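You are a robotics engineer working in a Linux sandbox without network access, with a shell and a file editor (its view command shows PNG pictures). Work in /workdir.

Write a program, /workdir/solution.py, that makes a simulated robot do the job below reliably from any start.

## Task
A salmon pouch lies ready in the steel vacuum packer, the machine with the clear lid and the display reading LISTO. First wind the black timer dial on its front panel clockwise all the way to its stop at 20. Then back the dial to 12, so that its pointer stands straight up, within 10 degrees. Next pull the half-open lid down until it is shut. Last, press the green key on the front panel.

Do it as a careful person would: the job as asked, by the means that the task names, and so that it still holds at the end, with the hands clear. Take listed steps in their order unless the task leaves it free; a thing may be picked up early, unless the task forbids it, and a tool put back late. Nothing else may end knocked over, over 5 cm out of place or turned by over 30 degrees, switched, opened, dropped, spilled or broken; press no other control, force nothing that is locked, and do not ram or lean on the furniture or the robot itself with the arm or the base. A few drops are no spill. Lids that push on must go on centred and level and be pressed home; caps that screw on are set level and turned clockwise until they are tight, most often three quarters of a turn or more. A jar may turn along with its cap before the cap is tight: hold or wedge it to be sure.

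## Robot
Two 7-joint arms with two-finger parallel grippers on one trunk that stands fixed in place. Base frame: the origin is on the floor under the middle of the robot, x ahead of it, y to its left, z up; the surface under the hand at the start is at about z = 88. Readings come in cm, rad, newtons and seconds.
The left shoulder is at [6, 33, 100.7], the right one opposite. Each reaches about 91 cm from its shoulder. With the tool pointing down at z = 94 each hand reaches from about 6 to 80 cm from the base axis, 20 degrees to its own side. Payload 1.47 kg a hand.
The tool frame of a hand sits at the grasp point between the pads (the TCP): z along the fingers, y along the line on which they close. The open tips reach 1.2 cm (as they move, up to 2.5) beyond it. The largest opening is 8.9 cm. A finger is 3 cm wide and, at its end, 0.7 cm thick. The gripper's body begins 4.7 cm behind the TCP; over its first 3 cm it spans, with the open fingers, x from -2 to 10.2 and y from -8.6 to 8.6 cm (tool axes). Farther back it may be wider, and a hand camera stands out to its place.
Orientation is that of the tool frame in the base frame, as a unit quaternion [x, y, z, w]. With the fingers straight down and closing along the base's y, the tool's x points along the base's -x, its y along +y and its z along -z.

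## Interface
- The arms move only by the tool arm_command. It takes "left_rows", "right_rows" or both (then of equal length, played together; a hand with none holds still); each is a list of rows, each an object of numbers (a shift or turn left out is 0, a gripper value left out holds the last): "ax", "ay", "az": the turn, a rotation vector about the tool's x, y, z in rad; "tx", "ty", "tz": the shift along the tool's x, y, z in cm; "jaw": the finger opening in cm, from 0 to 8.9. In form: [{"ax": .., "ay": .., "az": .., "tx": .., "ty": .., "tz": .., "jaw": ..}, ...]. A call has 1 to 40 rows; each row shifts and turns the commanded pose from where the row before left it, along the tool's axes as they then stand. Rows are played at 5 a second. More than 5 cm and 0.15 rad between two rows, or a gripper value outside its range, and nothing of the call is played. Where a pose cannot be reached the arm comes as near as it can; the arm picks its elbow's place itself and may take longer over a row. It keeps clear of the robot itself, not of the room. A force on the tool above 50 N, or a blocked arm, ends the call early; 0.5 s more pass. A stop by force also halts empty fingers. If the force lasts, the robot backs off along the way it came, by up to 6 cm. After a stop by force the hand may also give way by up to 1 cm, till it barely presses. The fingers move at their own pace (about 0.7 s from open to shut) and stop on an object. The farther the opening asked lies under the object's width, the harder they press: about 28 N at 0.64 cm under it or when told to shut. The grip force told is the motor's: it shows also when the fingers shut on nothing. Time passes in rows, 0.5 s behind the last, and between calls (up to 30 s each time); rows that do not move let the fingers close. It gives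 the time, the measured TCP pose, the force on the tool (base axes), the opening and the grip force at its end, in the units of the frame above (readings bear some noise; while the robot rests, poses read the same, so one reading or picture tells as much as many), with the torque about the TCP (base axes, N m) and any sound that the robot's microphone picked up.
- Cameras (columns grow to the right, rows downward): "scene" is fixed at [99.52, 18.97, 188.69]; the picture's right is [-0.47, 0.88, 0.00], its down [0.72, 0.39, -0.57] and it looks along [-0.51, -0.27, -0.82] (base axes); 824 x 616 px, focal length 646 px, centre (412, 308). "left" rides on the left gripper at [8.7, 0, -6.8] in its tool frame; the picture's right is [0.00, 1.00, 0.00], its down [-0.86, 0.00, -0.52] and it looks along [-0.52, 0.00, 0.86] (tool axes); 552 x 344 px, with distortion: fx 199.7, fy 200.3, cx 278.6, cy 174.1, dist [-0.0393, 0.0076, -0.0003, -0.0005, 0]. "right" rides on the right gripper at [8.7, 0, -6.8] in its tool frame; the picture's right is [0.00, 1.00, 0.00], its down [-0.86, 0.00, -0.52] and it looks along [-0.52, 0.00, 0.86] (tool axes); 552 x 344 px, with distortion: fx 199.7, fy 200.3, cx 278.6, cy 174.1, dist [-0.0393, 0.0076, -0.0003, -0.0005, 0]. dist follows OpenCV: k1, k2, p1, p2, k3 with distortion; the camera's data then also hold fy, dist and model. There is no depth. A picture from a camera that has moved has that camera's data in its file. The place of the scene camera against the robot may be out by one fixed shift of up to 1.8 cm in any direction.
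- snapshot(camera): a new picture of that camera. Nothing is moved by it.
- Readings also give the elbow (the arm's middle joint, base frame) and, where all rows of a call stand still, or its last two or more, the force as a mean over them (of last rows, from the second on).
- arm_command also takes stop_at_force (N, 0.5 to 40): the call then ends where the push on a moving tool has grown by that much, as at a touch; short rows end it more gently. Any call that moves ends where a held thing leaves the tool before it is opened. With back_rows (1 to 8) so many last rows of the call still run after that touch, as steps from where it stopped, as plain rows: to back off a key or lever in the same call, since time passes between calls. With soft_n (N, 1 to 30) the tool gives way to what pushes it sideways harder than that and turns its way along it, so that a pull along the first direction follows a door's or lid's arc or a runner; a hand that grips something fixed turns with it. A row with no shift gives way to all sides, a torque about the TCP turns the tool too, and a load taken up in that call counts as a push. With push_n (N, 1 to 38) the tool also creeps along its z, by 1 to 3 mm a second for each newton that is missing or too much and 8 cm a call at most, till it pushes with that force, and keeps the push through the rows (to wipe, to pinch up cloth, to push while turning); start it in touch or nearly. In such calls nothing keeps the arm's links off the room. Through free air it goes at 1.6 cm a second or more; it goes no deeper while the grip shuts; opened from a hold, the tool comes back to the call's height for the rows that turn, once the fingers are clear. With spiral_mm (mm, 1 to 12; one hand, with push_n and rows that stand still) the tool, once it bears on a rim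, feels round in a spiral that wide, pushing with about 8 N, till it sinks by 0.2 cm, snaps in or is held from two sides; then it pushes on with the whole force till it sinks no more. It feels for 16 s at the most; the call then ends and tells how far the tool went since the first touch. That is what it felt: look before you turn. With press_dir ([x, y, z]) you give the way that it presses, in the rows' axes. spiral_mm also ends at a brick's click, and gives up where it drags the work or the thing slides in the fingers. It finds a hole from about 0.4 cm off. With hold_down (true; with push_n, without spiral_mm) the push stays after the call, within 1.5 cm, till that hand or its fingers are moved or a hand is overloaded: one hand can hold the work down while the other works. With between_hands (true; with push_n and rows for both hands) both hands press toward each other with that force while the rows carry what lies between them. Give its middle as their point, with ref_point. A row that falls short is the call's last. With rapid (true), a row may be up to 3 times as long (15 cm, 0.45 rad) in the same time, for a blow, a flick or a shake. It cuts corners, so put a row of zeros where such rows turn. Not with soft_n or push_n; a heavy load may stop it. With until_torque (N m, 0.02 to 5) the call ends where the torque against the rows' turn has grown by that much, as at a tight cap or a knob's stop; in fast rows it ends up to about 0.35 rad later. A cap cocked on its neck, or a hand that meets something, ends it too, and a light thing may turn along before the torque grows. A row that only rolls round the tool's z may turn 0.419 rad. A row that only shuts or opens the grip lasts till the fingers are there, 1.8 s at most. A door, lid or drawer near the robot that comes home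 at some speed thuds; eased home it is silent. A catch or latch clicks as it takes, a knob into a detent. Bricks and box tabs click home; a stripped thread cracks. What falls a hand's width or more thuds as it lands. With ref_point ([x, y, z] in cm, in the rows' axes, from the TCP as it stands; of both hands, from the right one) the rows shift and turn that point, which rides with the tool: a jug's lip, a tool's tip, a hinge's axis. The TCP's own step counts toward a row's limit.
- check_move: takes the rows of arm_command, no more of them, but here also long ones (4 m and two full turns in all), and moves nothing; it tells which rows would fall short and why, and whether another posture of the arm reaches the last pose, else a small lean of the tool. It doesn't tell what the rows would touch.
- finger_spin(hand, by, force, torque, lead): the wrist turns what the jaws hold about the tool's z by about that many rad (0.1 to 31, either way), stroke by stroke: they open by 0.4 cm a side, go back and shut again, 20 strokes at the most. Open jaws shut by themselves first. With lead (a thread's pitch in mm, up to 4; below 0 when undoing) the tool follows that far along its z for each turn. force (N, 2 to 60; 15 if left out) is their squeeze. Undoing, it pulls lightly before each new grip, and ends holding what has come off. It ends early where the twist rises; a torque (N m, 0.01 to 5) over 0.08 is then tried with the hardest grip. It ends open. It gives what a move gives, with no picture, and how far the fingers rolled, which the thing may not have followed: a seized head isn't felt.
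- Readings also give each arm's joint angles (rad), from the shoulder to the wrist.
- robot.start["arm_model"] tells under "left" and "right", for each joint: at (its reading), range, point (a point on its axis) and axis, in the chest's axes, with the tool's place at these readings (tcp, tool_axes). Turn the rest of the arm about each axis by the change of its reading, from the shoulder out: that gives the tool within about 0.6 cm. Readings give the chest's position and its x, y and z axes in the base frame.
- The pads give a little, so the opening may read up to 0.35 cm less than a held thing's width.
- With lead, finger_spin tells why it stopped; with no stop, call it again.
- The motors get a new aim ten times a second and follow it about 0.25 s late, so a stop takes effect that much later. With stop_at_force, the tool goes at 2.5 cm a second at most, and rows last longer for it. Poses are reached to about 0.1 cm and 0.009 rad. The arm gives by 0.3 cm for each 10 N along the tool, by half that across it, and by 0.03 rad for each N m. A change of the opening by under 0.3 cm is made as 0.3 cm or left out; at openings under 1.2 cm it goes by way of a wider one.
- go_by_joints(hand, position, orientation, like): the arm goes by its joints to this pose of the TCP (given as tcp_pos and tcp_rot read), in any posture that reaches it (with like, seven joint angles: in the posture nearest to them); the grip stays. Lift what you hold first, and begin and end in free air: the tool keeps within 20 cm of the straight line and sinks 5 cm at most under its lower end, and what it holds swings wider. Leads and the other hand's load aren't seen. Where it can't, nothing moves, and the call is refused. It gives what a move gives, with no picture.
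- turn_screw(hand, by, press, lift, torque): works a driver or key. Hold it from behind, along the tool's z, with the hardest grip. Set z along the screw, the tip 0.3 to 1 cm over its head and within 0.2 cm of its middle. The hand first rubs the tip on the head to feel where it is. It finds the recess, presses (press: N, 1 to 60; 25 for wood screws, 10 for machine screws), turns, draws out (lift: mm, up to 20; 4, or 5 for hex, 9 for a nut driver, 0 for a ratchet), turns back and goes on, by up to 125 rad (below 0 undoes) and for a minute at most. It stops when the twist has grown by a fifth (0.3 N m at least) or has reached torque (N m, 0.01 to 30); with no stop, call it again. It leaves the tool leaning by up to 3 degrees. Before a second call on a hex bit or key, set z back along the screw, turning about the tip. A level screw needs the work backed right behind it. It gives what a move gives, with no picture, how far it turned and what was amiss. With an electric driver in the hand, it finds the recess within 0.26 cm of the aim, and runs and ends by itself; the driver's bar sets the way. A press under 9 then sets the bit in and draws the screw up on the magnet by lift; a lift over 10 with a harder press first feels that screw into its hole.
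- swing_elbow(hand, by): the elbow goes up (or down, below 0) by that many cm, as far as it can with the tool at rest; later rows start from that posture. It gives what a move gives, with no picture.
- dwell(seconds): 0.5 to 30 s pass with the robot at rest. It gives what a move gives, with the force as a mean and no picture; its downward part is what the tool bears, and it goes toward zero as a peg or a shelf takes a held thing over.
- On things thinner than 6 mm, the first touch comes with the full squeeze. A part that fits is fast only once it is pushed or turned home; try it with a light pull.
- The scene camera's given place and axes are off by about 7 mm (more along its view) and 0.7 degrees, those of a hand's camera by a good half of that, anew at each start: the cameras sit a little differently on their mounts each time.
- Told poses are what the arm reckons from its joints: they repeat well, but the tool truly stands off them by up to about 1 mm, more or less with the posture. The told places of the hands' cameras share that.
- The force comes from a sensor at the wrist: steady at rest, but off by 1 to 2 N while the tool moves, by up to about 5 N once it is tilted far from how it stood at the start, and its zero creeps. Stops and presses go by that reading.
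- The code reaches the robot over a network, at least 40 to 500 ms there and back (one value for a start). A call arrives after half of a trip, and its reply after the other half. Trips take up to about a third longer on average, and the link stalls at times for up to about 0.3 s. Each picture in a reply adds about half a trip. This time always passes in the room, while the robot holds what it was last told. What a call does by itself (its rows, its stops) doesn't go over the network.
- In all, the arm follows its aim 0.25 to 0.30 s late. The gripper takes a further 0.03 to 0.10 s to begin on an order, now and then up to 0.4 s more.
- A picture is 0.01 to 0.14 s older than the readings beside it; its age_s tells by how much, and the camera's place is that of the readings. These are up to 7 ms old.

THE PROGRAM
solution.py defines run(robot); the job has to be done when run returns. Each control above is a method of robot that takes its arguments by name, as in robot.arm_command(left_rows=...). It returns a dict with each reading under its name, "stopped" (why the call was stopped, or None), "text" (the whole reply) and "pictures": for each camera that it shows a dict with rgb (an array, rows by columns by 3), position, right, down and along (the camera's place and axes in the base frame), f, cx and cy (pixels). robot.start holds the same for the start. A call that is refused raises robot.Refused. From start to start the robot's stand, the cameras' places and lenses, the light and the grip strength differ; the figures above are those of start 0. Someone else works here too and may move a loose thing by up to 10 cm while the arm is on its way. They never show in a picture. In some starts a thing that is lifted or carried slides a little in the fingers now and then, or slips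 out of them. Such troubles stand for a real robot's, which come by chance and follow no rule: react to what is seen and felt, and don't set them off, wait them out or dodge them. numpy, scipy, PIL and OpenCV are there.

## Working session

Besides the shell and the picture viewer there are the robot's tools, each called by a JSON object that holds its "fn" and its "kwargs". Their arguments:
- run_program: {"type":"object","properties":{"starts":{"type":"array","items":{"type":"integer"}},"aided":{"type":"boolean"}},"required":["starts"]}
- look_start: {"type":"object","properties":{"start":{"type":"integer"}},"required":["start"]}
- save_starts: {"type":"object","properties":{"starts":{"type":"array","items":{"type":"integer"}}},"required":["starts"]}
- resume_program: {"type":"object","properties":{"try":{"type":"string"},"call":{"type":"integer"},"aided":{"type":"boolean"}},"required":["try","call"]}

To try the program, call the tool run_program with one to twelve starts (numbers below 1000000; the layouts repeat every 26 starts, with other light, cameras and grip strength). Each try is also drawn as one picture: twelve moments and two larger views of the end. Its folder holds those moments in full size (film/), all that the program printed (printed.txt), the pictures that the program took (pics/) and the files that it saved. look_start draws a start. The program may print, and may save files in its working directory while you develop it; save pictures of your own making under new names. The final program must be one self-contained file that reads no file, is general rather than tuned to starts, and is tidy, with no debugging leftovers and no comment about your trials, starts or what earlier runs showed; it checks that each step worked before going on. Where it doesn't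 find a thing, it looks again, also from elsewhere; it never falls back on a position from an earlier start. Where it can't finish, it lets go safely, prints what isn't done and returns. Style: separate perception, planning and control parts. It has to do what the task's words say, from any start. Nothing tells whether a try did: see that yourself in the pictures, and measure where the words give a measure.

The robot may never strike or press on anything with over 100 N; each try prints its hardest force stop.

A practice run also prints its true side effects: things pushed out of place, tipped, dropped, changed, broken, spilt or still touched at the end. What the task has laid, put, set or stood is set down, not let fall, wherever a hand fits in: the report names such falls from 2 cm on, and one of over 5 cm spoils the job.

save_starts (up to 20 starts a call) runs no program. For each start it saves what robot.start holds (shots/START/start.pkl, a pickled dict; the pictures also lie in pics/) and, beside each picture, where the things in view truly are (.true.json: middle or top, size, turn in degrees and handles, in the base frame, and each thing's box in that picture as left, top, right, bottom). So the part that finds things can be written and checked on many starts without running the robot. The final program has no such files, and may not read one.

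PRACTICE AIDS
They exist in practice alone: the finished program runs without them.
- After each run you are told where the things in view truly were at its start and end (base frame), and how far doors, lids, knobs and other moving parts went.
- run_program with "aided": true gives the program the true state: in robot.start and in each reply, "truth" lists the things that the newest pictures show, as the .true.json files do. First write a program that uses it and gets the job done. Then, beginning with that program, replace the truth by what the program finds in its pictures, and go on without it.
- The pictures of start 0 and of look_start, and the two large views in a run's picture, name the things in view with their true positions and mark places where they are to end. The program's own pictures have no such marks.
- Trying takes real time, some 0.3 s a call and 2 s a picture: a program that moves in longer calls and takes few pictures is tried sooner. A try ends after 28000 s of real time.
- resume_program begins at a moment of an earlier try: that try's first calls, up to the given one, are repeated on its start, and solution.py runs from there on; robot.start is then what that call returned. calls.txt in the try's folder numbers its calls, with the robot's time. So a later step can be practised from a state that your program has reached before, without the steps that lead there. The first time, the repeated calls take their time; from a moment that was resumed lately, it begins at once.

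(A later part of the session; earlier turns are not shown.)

```bash
cd /workdir && ls && cat build.sh && cat src/a_head.py src/b_perc.py
```

```text
build.sh
ed.py
geo.py
kin.py
pics
runs
shots
show.py
solution.py
src
start0
t_coarse.py
t_fine.py
t_ov.py
#!/bin/bash
# usage: build.sh final | debug | truth [extra file]
cd /workdir
cat src/a_head.py src/b_perc.py src/c_fine.py src/d_plan.py src/e_ctrl.py src/f_job.py > solution.py
if [ "$1" != final ]; then cat src/z_debug.py >> solution.py; [ "$1" = truth ] && echo USE_TRUTH=True >> solution.py || echo USE_TRUTH=False >> solution.py; fi
[ -n "$2" ] && cat $2 >> solution.py
python3 -c "import solution"
"""Work a vacuum packer: wind the timer to its stop, back it to 12, shut the lid, press the green key.

Parts: the packer's shape, perception, planning, control, and the job that ties them together.
Lengths are in cm, forces in N, torques in N m and angles in degrees.
"""
from dataclasses import dataclass

import cv2
import numpy as np
from scipy.ndimage import gaussian_filter, map_coordinates
from scipy.optimize import least_squares
from scipy.spatial.transform import Rotation


class Trouble(Exception):
    """A step could not be done."""


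# ---------------------------------------------------------------------------------------------
# The packer's shape
#
# Its frame has the origin where the dial's axis meets the front panel: x to the right as one
# faces the panel, y into the machine, z up. The dial's angle grows clockwise from "5".
# ---------------------------------------------------------------------------------------------

@dataclass(frozen=True)
class Patch:
    """A rectangle on the panel that is brighter (+1) or darker (-1) than the steel round it."""
    centre: tuple
    half: tuple
    sign: int


DIAL_PLATE = Patch((0.0, 0.3, 0.0), (4.25, 4.25), +1)
DISPLAY = Patch((14.5, 0.1, 1.7), (5.7, 1.9), -1)
GREEN_KEY = np.array([26.0, -1.0, 0.0])
COLOUR_MARKS = {"green": (26.0, -0.6, 0.2), "red": (32.5, -0.6, 0.2), "glow": (14.5, 0.1, 1.7)}
KEY_TRAVEL = 0.5

DIAL_FOOT_Y = -1.2
DIAL_FRONT_Y = -3.1
DIAL_BAR_WIDTH = 1.2
POINTER_SPAN = (0.2, 1.3)
DIAL_STOP = 180.0
DIAL_GOAL = 90.0

HINGE = np.array([15.0, 47.5, 14.7])
HANDLE_REACH = 51.5
HANDLE_RADIUS = 0.9
HANDLE_HALF_LENGTH = 6.5
LID_WIDEST = 60.0


def handle_middle(lid_angle, reach=HANDLE_REACH):
    angle = np.radians(lid_angle)
    return HINGE + reach * np.stack([0 * angle, -np.cos(angle), np.sin(angle)], axis=-1)


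@dataclass(frozen=True)
class Packer:
    """Where the packer stands: its origin in the base frame and the heading of its y axis."""
    origin: np.ndarray
    heading: float

    @property
    def axes(self):
        c, s = np.cos(np.radians(self.heading)), np.sin(np.radians(self.heading))
        return np.array([[s, c, 0.0], [-c, s, 0.0], [0.0, 0.0, 1.0]])

    def to_base(self, points):
        return self.origin + np.asarray(points, float) @ self.axes.T

    def from_base(self, points):
        return (np.asarray(points, float) - self.origin) @ self.axes


# ---------------------------------------------------------------------------------------------
# Perception
# ---------------------------------------------------------------------------------------------

FINGERTIP_SLOPE = 0.09      # in a hand camera, the fingers show only below this slope of the ray
MOUNT_SPREAD = np.array([0.4, 0.4, 0.4, 0.007, 0.007, 0.007])     # its shift (cm) and turn (rad)


class View:
    """One picture with its camera."""

    def __init__(self, picture, on_hand):
        self.rgb = np.ascontiguousarray(picture["rgb"], dtype=np.uint8)
        self.grey = self.rgb.astype(np.float32).mean(axis=2)
        self.on_hand = on_hand
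        self.told_position = np.array(picture["position"], float)
        told_axes = np.array([picture["right"], picture["down"], picture["along"]], float).T
        self.told_axes = Rotation.from_matrix(told_axes).as_matrix()
        self.focal = np.array([picture["f"], picture.get("fy", picture["f"])], float)
        self.centre = np.array([picture["cx"], picture["cy"]], float)
        self.dist = np.array(picture.get("dist", np.zeros(5)), float)
        self.set_mount(np.zeros(6))

    def set_mount(self, mount):
        """Correct the told camera pose by a shift and a turn in the camera's own axes."""
        self.position = self.told_position + self.told_axes @ mount[:3]
        self.axes = self.told_axes @ Rotation.from_rotvec(mount[3:]).as_matrix()

    def slopes(self, points):
        local = (points - self.position) @ self.axes
        return local[..., :2] / np.maximum(local[..., 2:], 1e-3)

    def pixels(self, points):
        x, y = np.moveaxis(np.clip(self.slopes(points), -2.0, 2.0), -1, 0)
        k1, k2, p1, p2, k3 = self.dist
        r2 = x * x + y * y
        radial = 1 + r2 * (k1 + r2 * (k2 + r2 * k3))
        u = x * radial + 2 * p1 * x * y + p2 * (r2 + 2 * x * x)
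        v = y * radial + 2 * p2 * x * y + p1 * (r2 + 2 * y * y)
        return np.stack([u, v], axis=-1) * self.focal + self.centre

    def pixel_slopes(self, pixels):
        distorted = (np.asarray(pixels, float) - self.centre) / self.focal
        return cv2.undistortPoints(distorted.reshape(-1, 1, 2), np.eye(3), self.dist).reshape(-1, 2)

    def rays(self, slopes):
        rays = np.column_stack([slopes, np.ones(len(slopes))]) @ self.axes.T
        return rays / np.linalg.norm(rays, axis=1, keepdims=True)

    def shows(self, points):
        """Which points lie in the picture and clear of the fingers."""
        limit = np.array(self.grey.shape[::-1]) - 3
        pixels = self.pixels(points)
        inside = np.all((pixels > 2) & (pixels < limit), axis=-1)
        return inside & (self.slopes(points)[..., 1] < FINGERTIP_SLOPE) if self.on_hand else inside

    def brightness(self, points):
        u, v = np.moveaxis(self.pixels(points), -1, 0)
        return map_coordinates(self.grey, [v, u], order=1, mode="nearest")


def blob_middles(mask, merge):
    """Middles of the small blobs of a mask; parts up to `merge` pixels apart count as one."""
    grown = cv2.dilate(mask.astype(np.uint8), np.ones((merge, merge), np.uint8))
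    count, labels = cv2.connectedComponents(grown)
    owner = labels[rows, columns]
    area = np.bincount(owner, minlength=count)
    sums = np.column_stack([np.bincount(owner, columns, count), np.bincount(owner, rows, count)])
    keep = [i for i in np.argsort(-area) if 12 <= area[i] <= 5000][:12]
    return sums[keep] / area[keep, None]


def colour_rays(view):
    """Rays to whatever looks like the green key, the red key or the display's glowing letters."""
    hue, saturation, value = cv2.split(cv2.cvtColor(view.rgb, cv2.COLOR_RGB2HSV))
    dark_nearby = cv2.erode(value, np.ones((9, 9), np.uint8)) < 0.5 * value
    masks = {
        "green": ((hue >= 50) & (hue <= 80) & (saturation > 90) & (value > 45), 3),
        "red": (((hue <= 6) | (hue >= 172)) & (saturation > 140) & (value > 60), 3),
        "glow": ((hue >= 82) & (hue <= 100) & (saturation > 45) & (value > 150) & dark_nearby, 9),
    }
    middles = {name: blob_middles(*mask) for name, mask in masks.items()}
    return {name: view.rays(view.pixel_slopes(found)) for name, found in middles.items() if len(found)}


def ray_misses(points, start, rays):
    """Vectors from each ray to each point, shaped (..., rays, 3)."""
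    offsets = (points - start)[..., None, :]
    return offsets - np.maximum((offsets * rays).sum(axis=-1, keepdims=True), 0) * rays


def guess_packer(sightings):
    """Try each green blob at all distances and headings; keep what the other marks bear out best."""
    best_score, best = 0.0, None
    turned = [Packer(np.zeros(3), heading) for heading in np.arange(-180.0, 180.0, 5.0)]
    arms = {name: np.array([packer.to_base(mark) for packer in turned])
            for name, mark in COLOUR_MARKS.items()}
    inward = np.array([packer.axes[:, 1] for packer in turned])
    for view, rays in sightings:
        for ray in rays.get("green", []):
            keys = view.position + np.arange(15.0, 200.0)[:, None] * ray
            origins = keys[:, None] - arms["green"]
            score = np.zeros(origins.shape[:2])
            for other, other_rays in sightings:
                for name, found in other_rays.items():
                    misses = ray_misses(origins + arms[name], other.position, found)
                    spread = 1.5 if other.on_hand else 2.5
                    score += np.exp(-0.5 * (misses ** 2).sum(axis=-1).min(axis=-1) / spread ** 2)
            score *= (origins * inward).sum(axis=-1) > 0        # the panel faces the robot
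            far, turn = np.unravel_index(score.argmax(), score.shape)
            if score[far, turn] > best_score:
                best_score, best = score[far, turn], Packer(origins[far, turn], turned[turn].heading)
    return best


def find_packer(views):
    """The packer's rough place from its keys and display in several pictures, or None."""
    sightings = [(view, colour_rays(view)) for view in views]
    packer = guess_packer(sightings)
    if packer is None:
        return None
    matches = []
    for index, (view, rays) in enumerate(sightings):
        for name, found in rays.items():
            misses = ray_misses(packer.to_base(COLOUR_MARKS[name]), view.position, found)
            distances = np.linalg.norm(misses, axis=-1)
            if distances.min() < 4.0:
                matches.append((index, name, found[[distances.argmin()]]))
    names = [name for _, name, _ in matches]
    if len(matches) < 5 or names.count("green") < 2 or set(names) != set(COLOUR_MARKS):
        return None
    spreads = np.array([[0.6 if view.on_hand else 1.5] for view in views])

    def errors(unknowns):
        trial, shifts = Packer(unknowns[:3], unknowns[3]), unknowns[4:].reshape(-1, 3)
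        misses = [ray_misses(trial.to_base(COLOUR_MARKS[name]), views[index].position + shifts[index], ray)
                  / (1.0 if name == "glow" else 0.4) for index, name, ray in matches]
        return np.concatenate([np.ravel(misses), np.ravel(shifts / spreads)])

    start = np.concatenate([packer.origin, [packer.heading], np.zeros(3 * len(views))])
    fit = least_squares(errors, start, loss="soft_l1")
    return Packer(fit.x[:3], fit.x[3]) if fit.cost < 2.0 * len(matches) else None
```

```bash
cd /workdir && cat src/c_fine.py src/d_plan.py
```

```text
GRID = 0.05                 # cell size of the straightened panel pictures


def panel_grid(centre, half_x, half_z):
    """A grid of points parallel to the panel, indexed [x, z]."""
    x, z = np.meshgrid(*(GRID * np.arange(-round(half / GRID), round(half / GRID) + 1)
                         for half in (half_x, half_z)), indexing="ij")
    return np.asarray(centre) + np.stack([x, 0 * x, z], axis=-1)


def peak_place(profile):
    """The fractional index of a profile's maximum, or None if that lies at an end."""
    i = int(profile.argmax())
    if i in (0, len(profile) - 1):
        return None
    before, top, after = profile[i - 1:i + 2]
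    return i + 0.5 * (before - after) / min(before - 2 * top + after, -1e-9)


def patch_outline(view, packer, patch, search=2.0):
    """Points on a patch's edges: rows of (ray slopes x, y; axis across the edge; its place; depth)."""
    grid = panel_grid(patch.centre, patch.half[0] + search + 0.5, patch.half[1] + search + 0.5)
    image = view.brightness(packer.to_base(grid))
    seen = view.shows(packer.to_base(grid))
    level = gaussian_filter(image, 6) + 10
    middle = np.array(image.shape) // 2
    half = np.round(np.array(patch.half) / GRID).astype(int)
    shifts = np.arange(-round(search / GRID), round(search / GRID) + 1)

    edges, score = [], 0.0
    for axis in (0, 1):
        slope = gaussian_filter(image, 2, order=(1 - axis, axis)) * seen
        for side in (-1, 1):
            rise = -side * patch.sign * slope
            edges.append((axis, side, rise))
            length = 2 * half[1 - axis] - 7
            strength = cv2.blur(rise / level, (length, 1) if axis == 0 else (1, length))
            at = middle + side * half * np.eye(2, dtype=int)[axis]
            score = score + np.sqrt(np.maximum(strength[np.ix_(at[0] + shifts, at[1] + shifts)], 0))
    middle = middle + shifts[list(np.unravel_index(score.argmax(), score.shape))]

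    outline = []
    for axis, side, rise in edges:
        rise, edge_grid, edge_seen = (np.moveaxis(a, axis, 0) for a in (rise, grid, seen))
        first = middle[axis] + side * half[axis] - 7
        for share in np.linspace(-0.75, 0.75, 6):
            along = middle[1 - axis] + round(share * half[1 - axis])
            window = np.s_[first:first + 15, along - 6:along + 7]
            profile = rise[window].mean(axis=1)
            peak = peak_place(profile)
            if peak is None or profile.max() < 1.5 or not edge_seen[window].all():
                continue
            point = edge_grid[first, along] + GRID * peak * np.eye(3)[2 * axis]
            place = patch.centre[2 * axis] + side * patch.half[axis]
            outline.append([*view.slopes(packer.to_base(point)), 2 * axis, place, patch.centre[1]])
    return np.array(outline).reshape(-1, 5)


def outline_misses(view, packer, outline):
    """How far each outline point lies off its edge, as an angle seen from the camera."""
    rays = view.rays(outline[:, :2]) @ packer.axes
    eye = packer.from_base(view.position)
    distance = (outline[:, 4] - eye[1]) / rays[:, 1]
    points = eye + distance[:, None] * rays
    return (points[np.arange(len(points)), outline[:, 2].astype(int)] - outline[:, 3]) / distance


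class PanelTracker:
    """Fits the packer's place and the hand camera's mounting error to pictures of the panel."""

    def __init__(self, packer):
        self.packer = packer
        self.mount = np.zeros(6)
        self.records = []

    def add(self, view):
        """Take in a picture; False, with nothing changed, if the panel doesn't show as expected."""
        view.set_mount(self.mount)
        outline = np.vstack([patch_outline(view, self.packer, patch) for patch in (DIAL_PLATE, DISPLAY)])
        if len(outline) < 16:
            return False
        records = self.records + [(view, outline)]
        packer, mount = self.fit(records)
        view.set_mount(mount)
        agrees = np.mean(np.abs(outline_misses(view, packer, outline)) < 0.008) > 0.7
        agrees = agrees and np.all(np.abs(mount) < 5 * MOUNT_SPREAD)
        if agrees:
            self.records, self.packer, self.mount = records, packer, mount
        return bool(agrees)

    def fit(self, records):
        edge_spread = 0.0015
        arm_spread = np.array([0.05, 0.05, 0.05, 0.001, 0.001, 0.001])

        def errors(unknowns):
            packer = Packer(unknowns[:3], unknowns[3])
            mount, wobbles = unknowns[4:10], unknowns[10:].reshape(-1, 6)
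            parts = [mount, wobbles.ravel()]
            for (view, outline), wobble in zip(records, wobbles):
                view.set_mount(mount * MOUNT_SPREAD + wobble * arm_spread)
                misses = outline_misses(view, packer, outline) / edge_spread
                parts.append(misses / (1 + (misses / 2) ** 2) ** 0.25)
            return np.concatenate(parts)

        start = np.concatenate([self.packer.origin, [self.packer.heading], self.mount / MOUNT_SPREAD,
                                np.zeros(6 * len(records))])
        found = least_squares(errors, start, method="lm").x
        return Packer(found[:3], found[3]), found[4:10] * MOUNT_SPREAD


def read_dial(view, packer):
    """The dial's angle from the white pointer on its bar, or None."""
    span = np.linspace(*POINTER_SPAN, 8)[:, None]
    across = np.arange(-0.6, 0.61, 0.03)
    flank = 10

    def ridges(angle):
        c, s = np.cos(np.radians(angle)), np.sin(np.radians(angle))
        x, z = -c * span + s * across, s * span + c * across
        strip = view.brightness(packer.to_base(np.stack([x, 0 * x + DIAL_FRONT_Y, z], axis=-1)))
        return strip[:, flank:-flank] - np.maximum(strip[:, :-2 * flank], strip[:, 2 * flank:])

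    if not view.shows(packer.to_base([0.0, DIAL_FRONT_Y, 0.0])):
        return None
    angles = np.arange(-30.0, 211.0, 2.0)
    scores = [np.sqrt(np.maximum(ridges(angle), 0)).mean(axis=0).max() ** 2 for angle in angles]
    if max(scores) < 25:
        return None
    angle = angles[np.argmax(scores)]
    for _ in range(2):
        weights = np.maximum(ridges(angle), 1e-6) ** 2
        sideways = weights @ across[flank:-flank] / weights.sum(axis=1)
        angle += np.degrees(np.arctan(np.polyfit(span[:, 0], sideways, 1)[0]))
    return float(angle)


def read_lid(view, packer):
    """The lid's angle from where its black handle shows on the arc about the hinge, or None."""
    angles = np.arange(-3.0, LID_WIDEST + 3, 0.05)
    along = np.linspace(-HANDLE_HALF_LENGTH, HANDLE_HALF_LENGTH, 15)[:, None] * [1.0, 0.0, 0.0]
    middles = handle_middle(angles)
    sideways = np.cross(middles - packer.from_base(view.position), [1.0, 0.0, 0.0])
    sideways *= HANDLE_RADIUS / np.linalg.norm(sideways, axis=1, keepdims=True)
    steps = np.array([-1.5, -1.15, -0.85, -0.5, 0.0, 0.5, 0.85, 1.15, 1.5])[:, None, None]
    points = packer.to_base(middles[:, None, None] + steps * sideways[:, None, None] + along)
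    seen = view.shows(points).all(axis=1)
    light = np.log(view.brightness(points) + 10)
    inside = light[:, 2:7].mean(axis=1)
    contrast = np.minimum(light[:, :2].mean(axis=1), light[:, 7:].mean(axis=1)) - inside
    score = (contrast * seen).sum(axis=1) / np.maximum(seen.sum(axis=1), 10)
    if score.max() < 0.4:
        return None
    near = np.abs(angles - angles[score.argmax()]) < 1.0
    return float(np.average(angles[near], weights=np.maximum(score[near] - 0.6 * score.max(), 0)))


def display_face(view, packer):
    """The display's lettering, straightened and scaled to zero mean and unit length."""
    grid = panel_grid(DISPLAY.centre, DISPLAY.half[0] - 0.5, DISPLAY.half[1] - 0.4)
    face = gaussian_filter(view.brightness(packer.to_base(grid)), 2).ravel()
    return (face - face.mean()) / (np.linalg.norm(face - face.mean()) + 1e-9)


# ---------------------------------------------------------------------------------------------
# Planning
# ---------------------------------------------------------------------------------------------

TIP_LENGTH = 2.45           # of nearly shut fingers, beyond the TCP
JAW_WIDE = 8.9
JAW_FOR_DIAL = 3.0
JAW_FOR_HANDLE = 5.0
HANDLE_GRIP_PITCH = 20.0    # the hand points up against the lid's plane, which lengthens its reach
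LEVEL_HAND_POSTURE = [2.4, -1.0, -1.9, 2.5, -0.35, -1.0, -0.75]     # elbow out, wrist free to roll


@dataclass(frozen=True)
class Pose:
    """A pose of the TCP in the base frame; the columns of `axes` are the tool's x, y and z."""
    position: np.ndarray
    axes: np.ndarray

    def ahead(self, distance):
        return Pose(self.position + distance * self.axes[:, 2], self.axes)

    def gap_to(self, other):
        turn = Rotation.from_matrix(self.axes.T @ other.axes).magnitude()
        return np.linalg.norm(other.position - self.position), np.degrees(turn)


def facing(packer, point, pitch=0.0, roll=0.0):
    """Fingers toward the panel and camera on top, then pitched up and rolled clockwise."""
    level = packer.axes @ np.array([[0.0, 1.0, 0.0], [0.0, 0.0, 1.0], [1.0, 0.0, 0.0]])
    turn = Rotation.from_euler("YZ", [pitch, roll], degrees=True).as_matrix()
    return Pose(packer.to_base(point), level @ turn)


def overview_pose(packer, sideways=0.0, higher=0.0):
    return facing(packer, [HINGE[0] + sideways, -24.0, 8.0 + higher])


def dial_pose(packer, dial_angle, tips_y):
    """On the dial's axis, with the jaws across its bar and the camera on the pointer's side."""
    return facing(packer, [0.0, tips_y - TIP_LENGTH, 0.0], roll=dial_angle - 90.0)


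def dial_angle_in_hand(packer, pose):
    right, _, up = pose.axes[:, 0] @ packer.axes
    return 90.0 + np.degrees(np.arctan2(right, up))


def lid_view_poses(packer):
    return [facing(packer, [HINGE[0], -22.0, height], pitch)
            for height, pitch in ((32.0, 5.0), (12.0, 5.0), (42.0, 20.0))]


def handle_pose(packer, lid_angle):
    return facing(packer, handle_middle(lid_angle), HANDLE_GRIP_PITCH - lid_angle, -90.0).ahead(-0.6)


def lid_angle_in_hand(packer, pose):
    _, inward, up = packer.from_base(pose.ahead(0.6).position) - HINGE
    return np.degrees(np.arctan2(up, -inward))


def key_pose(packer, gap):
    return facing(packer, GREEN_KEY).ahead(-TIP_LENGTH - gap)


def rows_between(start, goal, step=3.0, turn=7.0):
    """Rows along the straight way from one pose to another, each at most `step` and `turn`."""
    distance, angle = start.gap_to(goal)
    count = int(max(1, np.ceil(distance / step), np.ceil(angle / turn)))
    twist = Rotation.from_matrix(start.axes.T @ goal.axes).as_rotvec() / count
    shift = (goal.position - start.position) / count
    rows, axes = [], start.axes
    for _ in range(count):
        rows.append(dict(zip(("tx", "ty", "tz", "ax", "ay", "az"), map(float, [*shift @ axes, *twist]))))
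        axes = axes @ Rotation.from_rotvec(twist).as_matrix()
    return rows


def roll_rows(angle, turn):
    count = int(max(1, np.ceil(abs(angle) / turn)))
    return [{"az": float(np.radians(angle) / count)} for _ in range(count)]


def raising_pose(start, goal):
    """A pose on the way from fingers down to a level hand.

    Passing it turns the camera from behind the hand round by the right, where the last joint has room.
    """
    forward = goal.axes[:, 2]
    heading = np.degrees(np.arctan2(forward[1], forward[0]))
    position = 0.3 * start.position + 0.7 * goal.position
    position[2] = max(start.position[2] - 4.0, goal.position[2])
    return facing(Packer(position, max(heading - 15.0, -90.0)), np.zeros(3), pitch=-45.0)


def search_poses(start):
    """Poses near the start from which the hand's camera looks round the room."""
    poses = []
    for heading, sideways in ((-30.0, 0.0), (-70.0, -8.0), (10.0, 0.0), (-40.0, 8.0)):
        poses.append(facing(Packer(start.position + [0.0, sideways, 0.0], heading), np.zeros(3), pitch=-15.0))
    return poses
```

```bash
cd /workdir && cat src/e_ctrl.py src/f_job.py src/z_debug.py; ls src; cat ed.py t_fine.py kin.py
```

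```text
# ---------------------------------------------------------------------------------------------
# Control
# ---------------------------------------------------------------------------------------------

ARM_GIVE = np.array([0.015, 0.015, 0.03])       # cm per N, along the tool's axes
MOST_ROWS = 40


class Hand:
    """The left hand: its moves, its senses and its camera."""

    def __init__(self, robot):
        self.robot = robot
        self.reading = robot.start
        self.zero()

    @property
    def pose(self):
        return Pose(np.array(self.reading["left_tcp_pos"], float),
                    Rotation.from_quat(self.reading["left_tcp_rot"]).as_matrix())

    @property
    def width(self):
        return self.reading["left_grip_width"]

    @property
    def force(self):
        return np.array(self.reading["left_force"], float) - self.force_zero

    @property
    def twist(self):
        """The torque on the tool about its own z."""
        return (np.array(self.reading["left_ft_torque"], float) - self.torque_zero) @ self.pose.axes[:, 2]

    @property
    def stopped(self):
        return bool(self.reading.get("stopped"))

    @property
    def clicked(self):
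        return "click" in str(self.reading.get("heard"))

    def zero(self):
        self.force_zero = np.array(self.reading["left_force"], float)
        self.torque_zero = np.array(self.reading["left_ft_torque"], float)

    def look(self):
        return View(self.robot.snapshot(camera="left")["pictures"]["left"], on_hand=True)

    def play(self, rows, **options):
        for first in range(0, len(rows), MOST_ROWS):
            self.reading = self.robot.arm_command(left_rows=rows[first:first + MOST_ROWS], **options)
            if self.stopped:
                break

    def rest(self):
        self.play([{"tz": 0.0}] * 2)

    def set_jaw(self, opening):
        self.play([{"jaw": opening}])

    def move(self, goal, jaw=None, within=0.5):
        """Go straight through free air to a pose, and make sure of being there."""
        def arrived():
            distance, angle = self.pose.gap_to(goal)
            return distance <= within and angle <= 2.0 and (jaw is None or abs(self.width - jaw) < 0.4)

        for _ in range(3):
            if arrived():
                return
            rows = rows_between(self.pose, goal)
            if jaw is not None:
                rows[0]["jaw"] = jaw
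            self.play(rows)
            if self.stopped:
                raise Trouble(f"the arm was stopped on its way ({self.reading['stopped']})")
        if not arrived():
            raise Trouble("a pose is out of the arm's reach")

    def swing(self, goal):
        """Go to a pose well clear of the room, ending in a posture in which a level hand can roll."""
        if self.pose.axes[2, 2] < -0.9:
            self.move(raising_pose(self.pose, goal), within=2.0)
        self.play(rows_between(self.pose, goal))
        for _ in range(3):
            if self.stopped or np.abs(self.reading["left_joint angles"][4::2]).max() < 1.7:
                break
            try:
                self.reading = self.robot.go_by_joints(
                    hand="left", position=goal.position.tolist(), like=LEVEL_HAND_POSTURE,
                    orientation=Rotation.from_matrix(goal.axes).as_quat().tolist())
            except self.robot.Refused:
                break
        self.move(goal, within=2.0)

    def creep(self, goal, force, step):
        """Go slowly toward a pose; True if something was met on the way."""
        self.play(rows_between(self.pose, goal, step), stop_at_force=force)
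        return self.stopped

    def yielding(self, rows, axes=(1.0, 1.0, 1.0)):
        """The rows with a shift added that takes off the force now felt along the given tool axes."""
        shift = np.clip(0.7 * ARM_GIVE * axes * (self.force @ self.pose.axes), -0.5, 0.5)
        first = dict(rows[0])
        for name, amount in zip(("tx", "ty", "tz"), shift):
            first[name] = first.get(name, 0.0) + float(amount)
        return [first] + rows[1:]

    def grip(self, thickness):
        """Shut the jaws and centre them on what they hold; True if that is as thick as expected."""
        self.set_jaw(0.0)
        for _ in range(3):
            if np.linalg.norm(self.force) > 4.0:
                self.play(self.yielding([{}, {"tz": 0.0}]))
        return self.holds(thickness)

    def holds(self, thickness):
        return -0.5 < self.width - thickness < 0.35

    def withdraw(self, distance, jaw=None):
        """Open if asked to, then draw straight back."""
        if jaw is not None:
            self.set_jaw(jaw)
        self.move(self.pose.ahead(-distance), within=1.5)


# ---------------------------------------------------------------------------------------------
# The job
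# ---------------------------------------------------------------------------------------------

ATTEMPTS = 3
DIAL_VIEW_Y = -10.5
DIAL_TOLERANCE = 5.0
SHUT_ANGLE = 0.8


class Job:
    def __init__(self, robot):
        self.robot = robot
        self.hand = Hand(robot)
        self.tracker = None
        self.jaw_to_let_go = None       # set while the hand is at the dial or the handle

    @property
    def packer(self):
        return self.tracker.packer

    def look(self):
        """A new picture from the hand, which also refines the packer's place."""
        view = self.hand.look()
        self.tracker.add(view)
        view.set_mount(self.tracker.mount)
        return view

    def let_go(self, distance=9.0):
        self.hand.withdraw(distance, self.jaw_to_let_go)
        self.jaw_to_let_go = None

    # Finding the packer

    def search(self):
        """The packer's rough place, from the first pictures or else by looking round."""
        views = [View(picture, name != "scene") for name, picture in self.robot.start["pictures"].items()]
        packer = find_packer(views)
        for pose in search_poses(self.hand.pose):
            if packer is not None:
                break
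            self.hand.swing(pose)
            scene = View(self.robot.snapshot(camera="scene")["pictures"]["scene"], on_hand=False)
            views = [view for view in views if view.on_hand] + [scene, self.hand.look()]
            packer = find_packer(views)
        if packer is None:
            raise Trouble("the packer's panel is nowhere to be seen")
        return packer, views

    def survey(self):
        packer, views = self.search()
        for sideways, higher in ((0.0, 0.0), (-6.0, -2.0), (4.0, 4.0)):
            self.hand.swing(overview_pose(packer, sideways, higher))
            views.append(self.hand.look())
            packer = find_packer(views) or packer
            self.tracker = PanelTracker(packer)
            if self.tracker.add(views[-1]):
                break
        else:
            raise Trouble("the dial and the display can't be made out")
        # Pictures at different rolls tell the camera's mounting error from the dial's place.
        self.hand.move(dial_pose(self.packer, 170.0, DIAL_VIEW_Y), JAW_FOR_DIAL)
        self.look()

    # The dial

    def look_at_dial(self, expected):
        for angle, tips_y in ((expected, DIAL_VIEW_Y), (90.0, DIAL_VIEW_Y + 2), (45.0, DIAL_VIEW_Y - 2)):
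            self.hand.move(dial_pose(self.packer, angle, tips_y), JAW_FOR_DIAL)
            found = read_dial(self.look(), self.packer)
            if found is not None:
                return float(np.clip(found, 0.0, DIAL_STOP))
        raise Trouble("the dial's pointer can't be made out")

    def grip_dial(self):
        angle = self.look_at_dial(self.look_at_dial(90.0))
        self.hand.move(dial_pose(self.packer, angle, DIAL_FRONT_Y - 1.2), within=0.15)
        self.hand.zero()
        self.jaw_to_let_go = JAW_FOR_DIAL
        if self.hand.creep(dial_pose(self.packer, angle, DIAL_FOOT_Y - 0.4), force=4.0, step=0.25):
            if self.packer.from_base(self.hand.pose.position)[1] + TIP_LENGTH < DIAL_FRONT_Y + 0.8:
                return False
            self.hand.play([{"tz": -0.3}])
        return self.hand.grip(DIAL_BAR_WIDTH)

    def dial_in_hand(self):
        return dial_angle_in_hand(self.packer, self.hand.pose)

    def turn_dial(self, goal):
        """Roll the held dial to an angle, in short runs between which the hand centres itself."""
        for _ in range(10):
            rest = goal - self.dial_in_hand()
            if abs(rest) < 1.0 or not self.hand.holds(DIAL_BAR_WIDTH):
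                break
            self.hand.play(self.hand.yielding(roll_rows(np.clip(rest, -32.0, 32.0), 6.5)), until_torque=0.8)
        return abs(goal - self.dial_in_hand()) < 2.0 and self.hand.holds(DIAL_BAR_WIDTH)

    def feel_dial_stop(self):
        """Roll on slowly till the dial resists for good."""
        stalled_at = None
        for torque in (0.3, 0.45, 0.6, 0.75):
            self.hand.play(roll_rows(DIAL_STOP + 8.0 - self.dial_in_hand(), 0.7), until_torque=torque)
            angle = self.dial_in_hand()
            if not self.hand.stopped:
                break
            if stalled_at is not None and angle < stalled_at + 1.0 and angle > DIAL_STOP - 3.0:
                return self.hand.holds(DIAL_BAR_WIDTH)
            stalled_at = angle
        return False

    def wind_dial(self):
        for _ in range(ATTEMPTS):
            if self.grip_dial() and self.turn_dial(DIAL_STOP - 6.0) and self.feel_dial_stop():
                return f"stop felt at {self.dial_in_hand():.0f} degrees"
            self.let_go()
        raise Trouble("its stop wasn't felt")

    def set_dial(self):
        for attempt in range(ATTEMPTS):
            if attempt == 0 or self.grip_dial():
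                self.turn_dial(DIAL_GOAL)
            self.let_go()
            lean = self.look_at_dial(DIAL_GOAL) - DIAL_GOAL
            if abs(lean) <= DIAL_TOLERANCE:
                return f"the pointer leans by {lean:.1f} degrees"
        raise Trouble("the pointer doesn't stand upright")

    # The lid

    def look_at_lid(self, poses):
        for pose in poses:
            self.hand.move(pose, within=2.0)
            angle = read_lid(self.look(), self.packer)
            if angle is not None:
                return angle
        raise Trouble("the lid's handle can't be made out")

    def grip_handle(self, angle):
        self.hand.move(handle_pose(self.packer, angle).ahead(-9.0), JAW_FOR_HANDLE)
        closer = read_lid(self.look(), self.packer)
        angle = angle if closer is None else closer
        self.hand.move(handle_pose(self.packer, angle).ahead(-4.5), within=0.3)
        self.hand.zero()
        self.jaw_to_let_go = JAW_FOR_HANDLE
        if self.hand.creep(handle_pose(self.packer, angle), force=5.0, step=0.5):
            return False
        return self.hand.grip(2 * HANDLE_RADIUS)

    def pull_lid(self):
        """Lead the held handle down its arc, then ease the lid onto its seat."""
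        angle = lid_angle_in_hand(self.packer, self.hand.pose)
        while angle > 1.5:
            lower = max(angle - 6.0, 1.5)
            rows = rows_between(handle_pose(self.packer, angle), handle_pose(self.packer, lower), step=1.0)
            self.hand.play(self.hand.yielding(rows, axes=(1.0, 0.0, 0.7)))
            if self.hand.stopped or not self.hand.holds(2 * HANDLE_RADIUS):
                return False
            angle = lower
        for _ in range(3):
            down = Pose(self.hand.pose.position - [0.0, 0.0, 3.2], self.hand.pose.axes)
            met = self.hand.creep(down, force=8.0, step=0.12)
            if met and lid_angle_in_hand(self.packer, self.hand.pose) < 0.4:
                return True
        return False

    def shut_lid(self):
        angle = self.look_at_lid(lid_view_poses(self.packer))
        for _ in range(ATTEMPTS):
            seated = self.grip_handle(angle) and self.pull_lid()
            self.let_go()
            self.hand.move(overview_pose(self.packer), JAW_WIDE, within=2.0)
            angle = self.look_at_lid([overview_pose(self.packer)] + lid_view_poses(self.packer))
            if seated and angle < SHUT_ANGLE:
                return f"it stands at {angle:.1f} degrees"
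        raise Trouble("it doesn't stay shut")

    # The key

    def press_key(self):
        self.hand.swing(overview_pose(self.packer))
        idle_face = display_face(self.look(), self.packer)
        for force in (8.0, 18.0, 36.0):
            self.hand.move(key_pose(self.packer, 7.0), jaw=0.0)
            self.look()
            self.hand.move(key_pose(self.packer, 1.2), within=0.3)
            depth = KEY_TRAVEL + 0.6 + ARM_GIVE[2] * force
            self.hand.creep(key_pose(self.packer, -depth), force, step=0.12)
            clicked = self.hand.clicked
            self.hand.withdraw(4.0)
            self.hand.move(overview_pose(self.packer), JAW_WIDE, within=2.0)
            likeness = idle_face @ display_face(self.look(), self.packer)
            if likeness < 0.75:
                return f"the display has changed {likeness:.2f} {clicked}"
        raise Trouble("the display still reads as before")

    def retire(self):
        try:
            self.let_go()
        except (Trouble, self.robot.Refused) as trouble:
            print(f"The hand could not draw back: {trouble}")


def run(robot):
    job = Job(robot)
    steps = [("find the packer", job.survey),
             ("wind the dial to its stop", job.wind_dial),
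             ("back the dial to 12", job.set_dial),
             ("shut the lid", job.shut_lid),
             ("press the green key", job.press_key)]
    for index, (name, step) in enumerate(steps):
        try:
            finding = step()
        except (Trouble, robot.Refused) as trouble:
            print(f"Could not {name}: {trouble}")
            job.retire()
            print("Not done: " + "; ".join(name for name, _ in steps[index:]))
            return
        print(f"Done: {name} ({finding})")


# ---- development harness
np.set_printoptions(precision=2,suppress=True,linewidth=250)
_run=run
class _Spy:
    def __init__(s,robot):
        s._r=robot;s.start=robot.start;s.Refused=robot.Refused;s.T={};s._truth(robot.start);s.pk=None
        if 'vacuum time dial' in s.T: s.pk=Packer(np.array(s.T['vacuum time dial']['pivot']),-45.)
    def _truth(s,x): s.T.update({t['name']:t for t in x.get('truth',[]) or []})
    def __getattr__(s,name):
        f=getattr(s._r,name)
        def g(**k):
            import inspect
            who='/'.join(fr.function for fr in inspect.stack(0)[1:5][::-1] if fr.function not in('run','play'))
            try: x=f(**k)
            except s.Refused as e:
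                print('REFUSED',name,e);raise
            s._truth(x)
            now=[s.T[k]['now'] for k in ('vacuum time dial','vacuum packer lid','vacuum start key') if k in s.T]
            if name=='snapshot': print('   snap',who,now);return x
            if 'left_tcp_pos' not in x: print(name,x['text']);return x
            pk=s.pk or (_JOB[0].tracker.packer if _JOB and _JOB[0].tracker else Packer(np.zeros(3),90.))
            Q=Rotation.from_quat(x['left_tcp_rot']).as_matrix();L=facing(pk,np.zeros(3)).axes
            extra=[l for l in x['text'].split('\n') if not l.startswith(('left_','right_','chest','time_s','left joints','right joints'))]
            print(f"{x['time_s']:.1f} {who} n={len(k.get('left_rows',[]))} p",pk.from_base(x['left_tcp_pos']),'e',Rotation.from_matrix(L.T@Q).as_euler('XYZ',degrees=True).round(1),'F',(np.array(x['left_force'])@pk.axes).round(1),'T',np.array(x['left_ft_torque'])@pk.axes,'w',x['left_grip_width'],'q',np.array(x['left_joint angles']).round(1),*extra)
            return x
        return g
_JOB=[];_SPY=[]
_init=Job.__init__
def _i(self,robot): _init(self,robot);_JOB[:]=[self]
Job.__init__=_i
_add=PanelTracker.add
def _a(self,view):
    ok=_add(self,view);pk=_SPY[0].pk
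    print('   fit',ok,len(self.records[-1][1]) if self.records else 0,pk.from_base(self.packer.origin) if pk else self.packer.origin,round(self.packer.heading+45,2),self.mount[:3],np.degrees(self.mount[3:]))
    if USE_TRUTH: self.packer=pk;self.mount=np.zeros(6);return True
    return ok
PanelTracker.add=_a
def _wrap(fn,name):
    def g(*a):
        x=fn(*a);print('   ',name,x)
        return _SPY[0].T[name]['now'] if USE_TRUTH else x
    return g
read_dial=_wrap(read_dial,'vacuum time dial');read_lid=_wrap(read_lid,'vacuum packer lid')
def run(robot):
    _SPY[:]=[_Spy(robot)];_run(_SPY[0])
a_head.py
b_perc.py
c_fine.py
d_plan.py
e_ctrl.py
f_job.py
z_debug.py
def sub(f,a,b):
    f='/workdir/src/'+f+'.py';s=open(f).read(); assert s.count(a)==1,(f,a,s.count(a)); open(f,'w').write(s.replace(a,b))
import pickle,json,glob,time,sys,numpy as np
exec(''.join(open(f'src/{f}.py').read() for f in ('a_head','b_perc','c_fine')))
np.set_printoptions(precision=2,suppress=True,linewidth=200)
def load(path):
    c=json.load(open(path+'.json'));c['rgb']=cv2.imread(path+'.png')[...,::-1].copy();return View(c,'scene' not in path)
if __name__=='__main__':
    T=Packer(np.array([79.6,-1.8,96.5]),-45)
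    P='runs/004_start0/pics/'
    pk=find_packer([load(P+'000_'+c) for c in ('scene','left','right')])
    tr=PanelTracker(pk)
    for k in ('004','006','009','013','061','064','066','069','103','106','108','142','144'):
        v=load(P+k+'_left');t=time.time();ok=tr.add(v);t=time.time()-t
        v.set_mount(tr.mount)
        print(k,ok,len(tr.records[-1][1]),f'{t:.2f}s',T.from_base(tr.packer.origin),round(tr.packer.heading+45,2),tr.mount[:3],np.degrees(tr.mount[3:]),'rms px',200*np.std(outline_misses(tr.records[-1][0],tr.packer,tr.records[-1][1])).round(4),'dial',read_dial(v,tr.packer),'lid',read_lid(v,tr.packer))
import numpy as np, pickle
from scipy.spatial.transform import Rotation as Rot
from scipy.optimize import least_squares
d=pickle.load(open('/workdir/shots/0/start.pkl','rb'))
CH=np.array(d['chest position'])
def fk(q,hand='left'):
    m=d['arm_model'][hand]
    R=np.eye(3);t=np.zeros(3);pts=[]
    for i in range(7):
        p=np.array(m['point'][i]);a=np.array(m['axis'][i])
        pts.append(R@p+t+CH)
        Ri=Rot.from_rotvec(a/np.linalg.norm(a)*(q[i]-m['at'][i])).as_matrix()
        t=t+R@(p-Ri@p);R=R@Ri
    return R@np.array(m['tcp'])+t+CH, R@np.array(m['tool_axes']).T, np.array(pts)
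def ik(p,R,q0,hand='left',w=0.01):
    rg=np.array(d['arm_model'][hand]['range'])
    def f(q):
        P,Q,_=fk(q,hand)
        return np.r_[P-p,30*Rot.from_matrix(Q@R.T).as_rotvec(),w*(q-q0)]
    r=least_squares(f,np.clip(q0,rg[:,0]+1e-3,rg[:,1]-1e-3),bounds=(rg[:,0],rg[:,1]))
    return r.x,np.linalg.norm(r.fun[:6])
if __name__=='__main__':
    np.set_printoptions(precision=2,suppress=True,linewidth=200)
    n=np.array([1,-1,0])/2**.5;up=np.array([0,0,1.]);r=np.cross(n,up)
    R=np.c_[up,r,n]
    q0=np.array(d['arm_model']['left']['at'])
    print(fk(q0))
    rng=np.random.default_rng(0)
    rg=np.array(d['arm_model']['left']['range'])
    for k in range(25):
        q,e=ik(np.array([78.1,-.3,96.5]),R,rng.uniform(rg[:,0],rg[:,1]) if k else q0)
        if e<.1:
            P=fk(q)[2];print(q,P[2],P[3],P[4],P[6])
```

```bash
cd /workdir && for r in runs/*; do echo $r $(ls $r/pics 2>/dev/null | grep -c left.png); done; ls runs/007_start2/pics | head -50; cat runs/007_start2/pics/000_left.json; cat runs/007_start2/calls.txt | cut -c1-150 | head -80; nproc
```

```text
runs/003_start0 5
runs/004_start0 53
runs/005_start8 14
runs/006_start1 12
runs/006_start11 2
runs/006_start2 2
runs/006_start3 12
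runs/007_start11 12
runs/007_start2 12
runs/007_start4 12
runs/007_start6 8
000_left.json
000_left.png
000_right.json
000_right.png
000_scene.json
000_scene.png
004_left.json
004_left.png
006_left.json
006_left.png
009_left.json
009_left.png
011_left.json
011_left.png
033_left.json
033_left.png
035_left.json
035_left.png
038_left.json
038_left.png
053_left.json
053_left.png
056_left.json
056_left.png
058_left.json
058_left.png
064_left.json
064_left.png
{"position": [23.93, 32.96, 129.64], "right": [-0.0013, 1.0, -0.0023], "down": [0.8564, 0.0024, 0.5164], "along": [0.5164, -0.0013, -0.8564], "f": 199.7, "cx": 278.6, "cy": 174.1, "fy": 200.3, "dist": [-0.0393, 0.0076, -0.0003, -0.0005, 0], "model": "radial", "age_s": 0.047}1 4.3 s arm_command
2 6.3 s arm_command
3 6.4 s snapshot
4 9.6 s arm_command
5 9.6 s snapshot
6 12.8 s arm_command
7 12.8 s snapshot
8 16.2 s arm_command
9 16.3 s snapshot
10 17.7 s arm_command
11 20.5 s arm_command
12 21.6 s arm_command
13 24.0 s arm_command
14 25.6 s arm_command
15 27.2 s arm_command
16 28.8 s arm_command
17 30.6 s arm_command
18 31.8 s arm_command
19 34.5 s arm_command
20 35.7 s arm_command
21 38.1 s arm_command
22 39.7 s arm_command
23 41.1 s arm_command
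24 42.1 s arm_command
25 43.6 s arm_command
26 43.7 s snapshot
27 47.1 s arm_command
28 47.1 s snapshot
29 50.4 s arm_command
30 50.5 s snapshot
31 51.6 s arm_command
32 54.2 s arm_command
33 55.4 s arm_command
34 57.1 s arm_command
35 58.9 s arm_command
36 60.7 s arm_command
37 62.3 s arm_command
38 67.1 s arm_command
39 68.3 s arm_command
40 69.5 s arm_command
41 73.0 s arm_command
42 73.1 s snapshot
43 74.1 s arm_command
44 74.1 s snapshot
45 76.5 s arm_command
46 76.5 s snapshot
47 77.8 s arm_command
48 81.9 s arm_command
49 82.9 s arm_command
50 85.2 s arm_command
51 85.3 s snapshot
2
```

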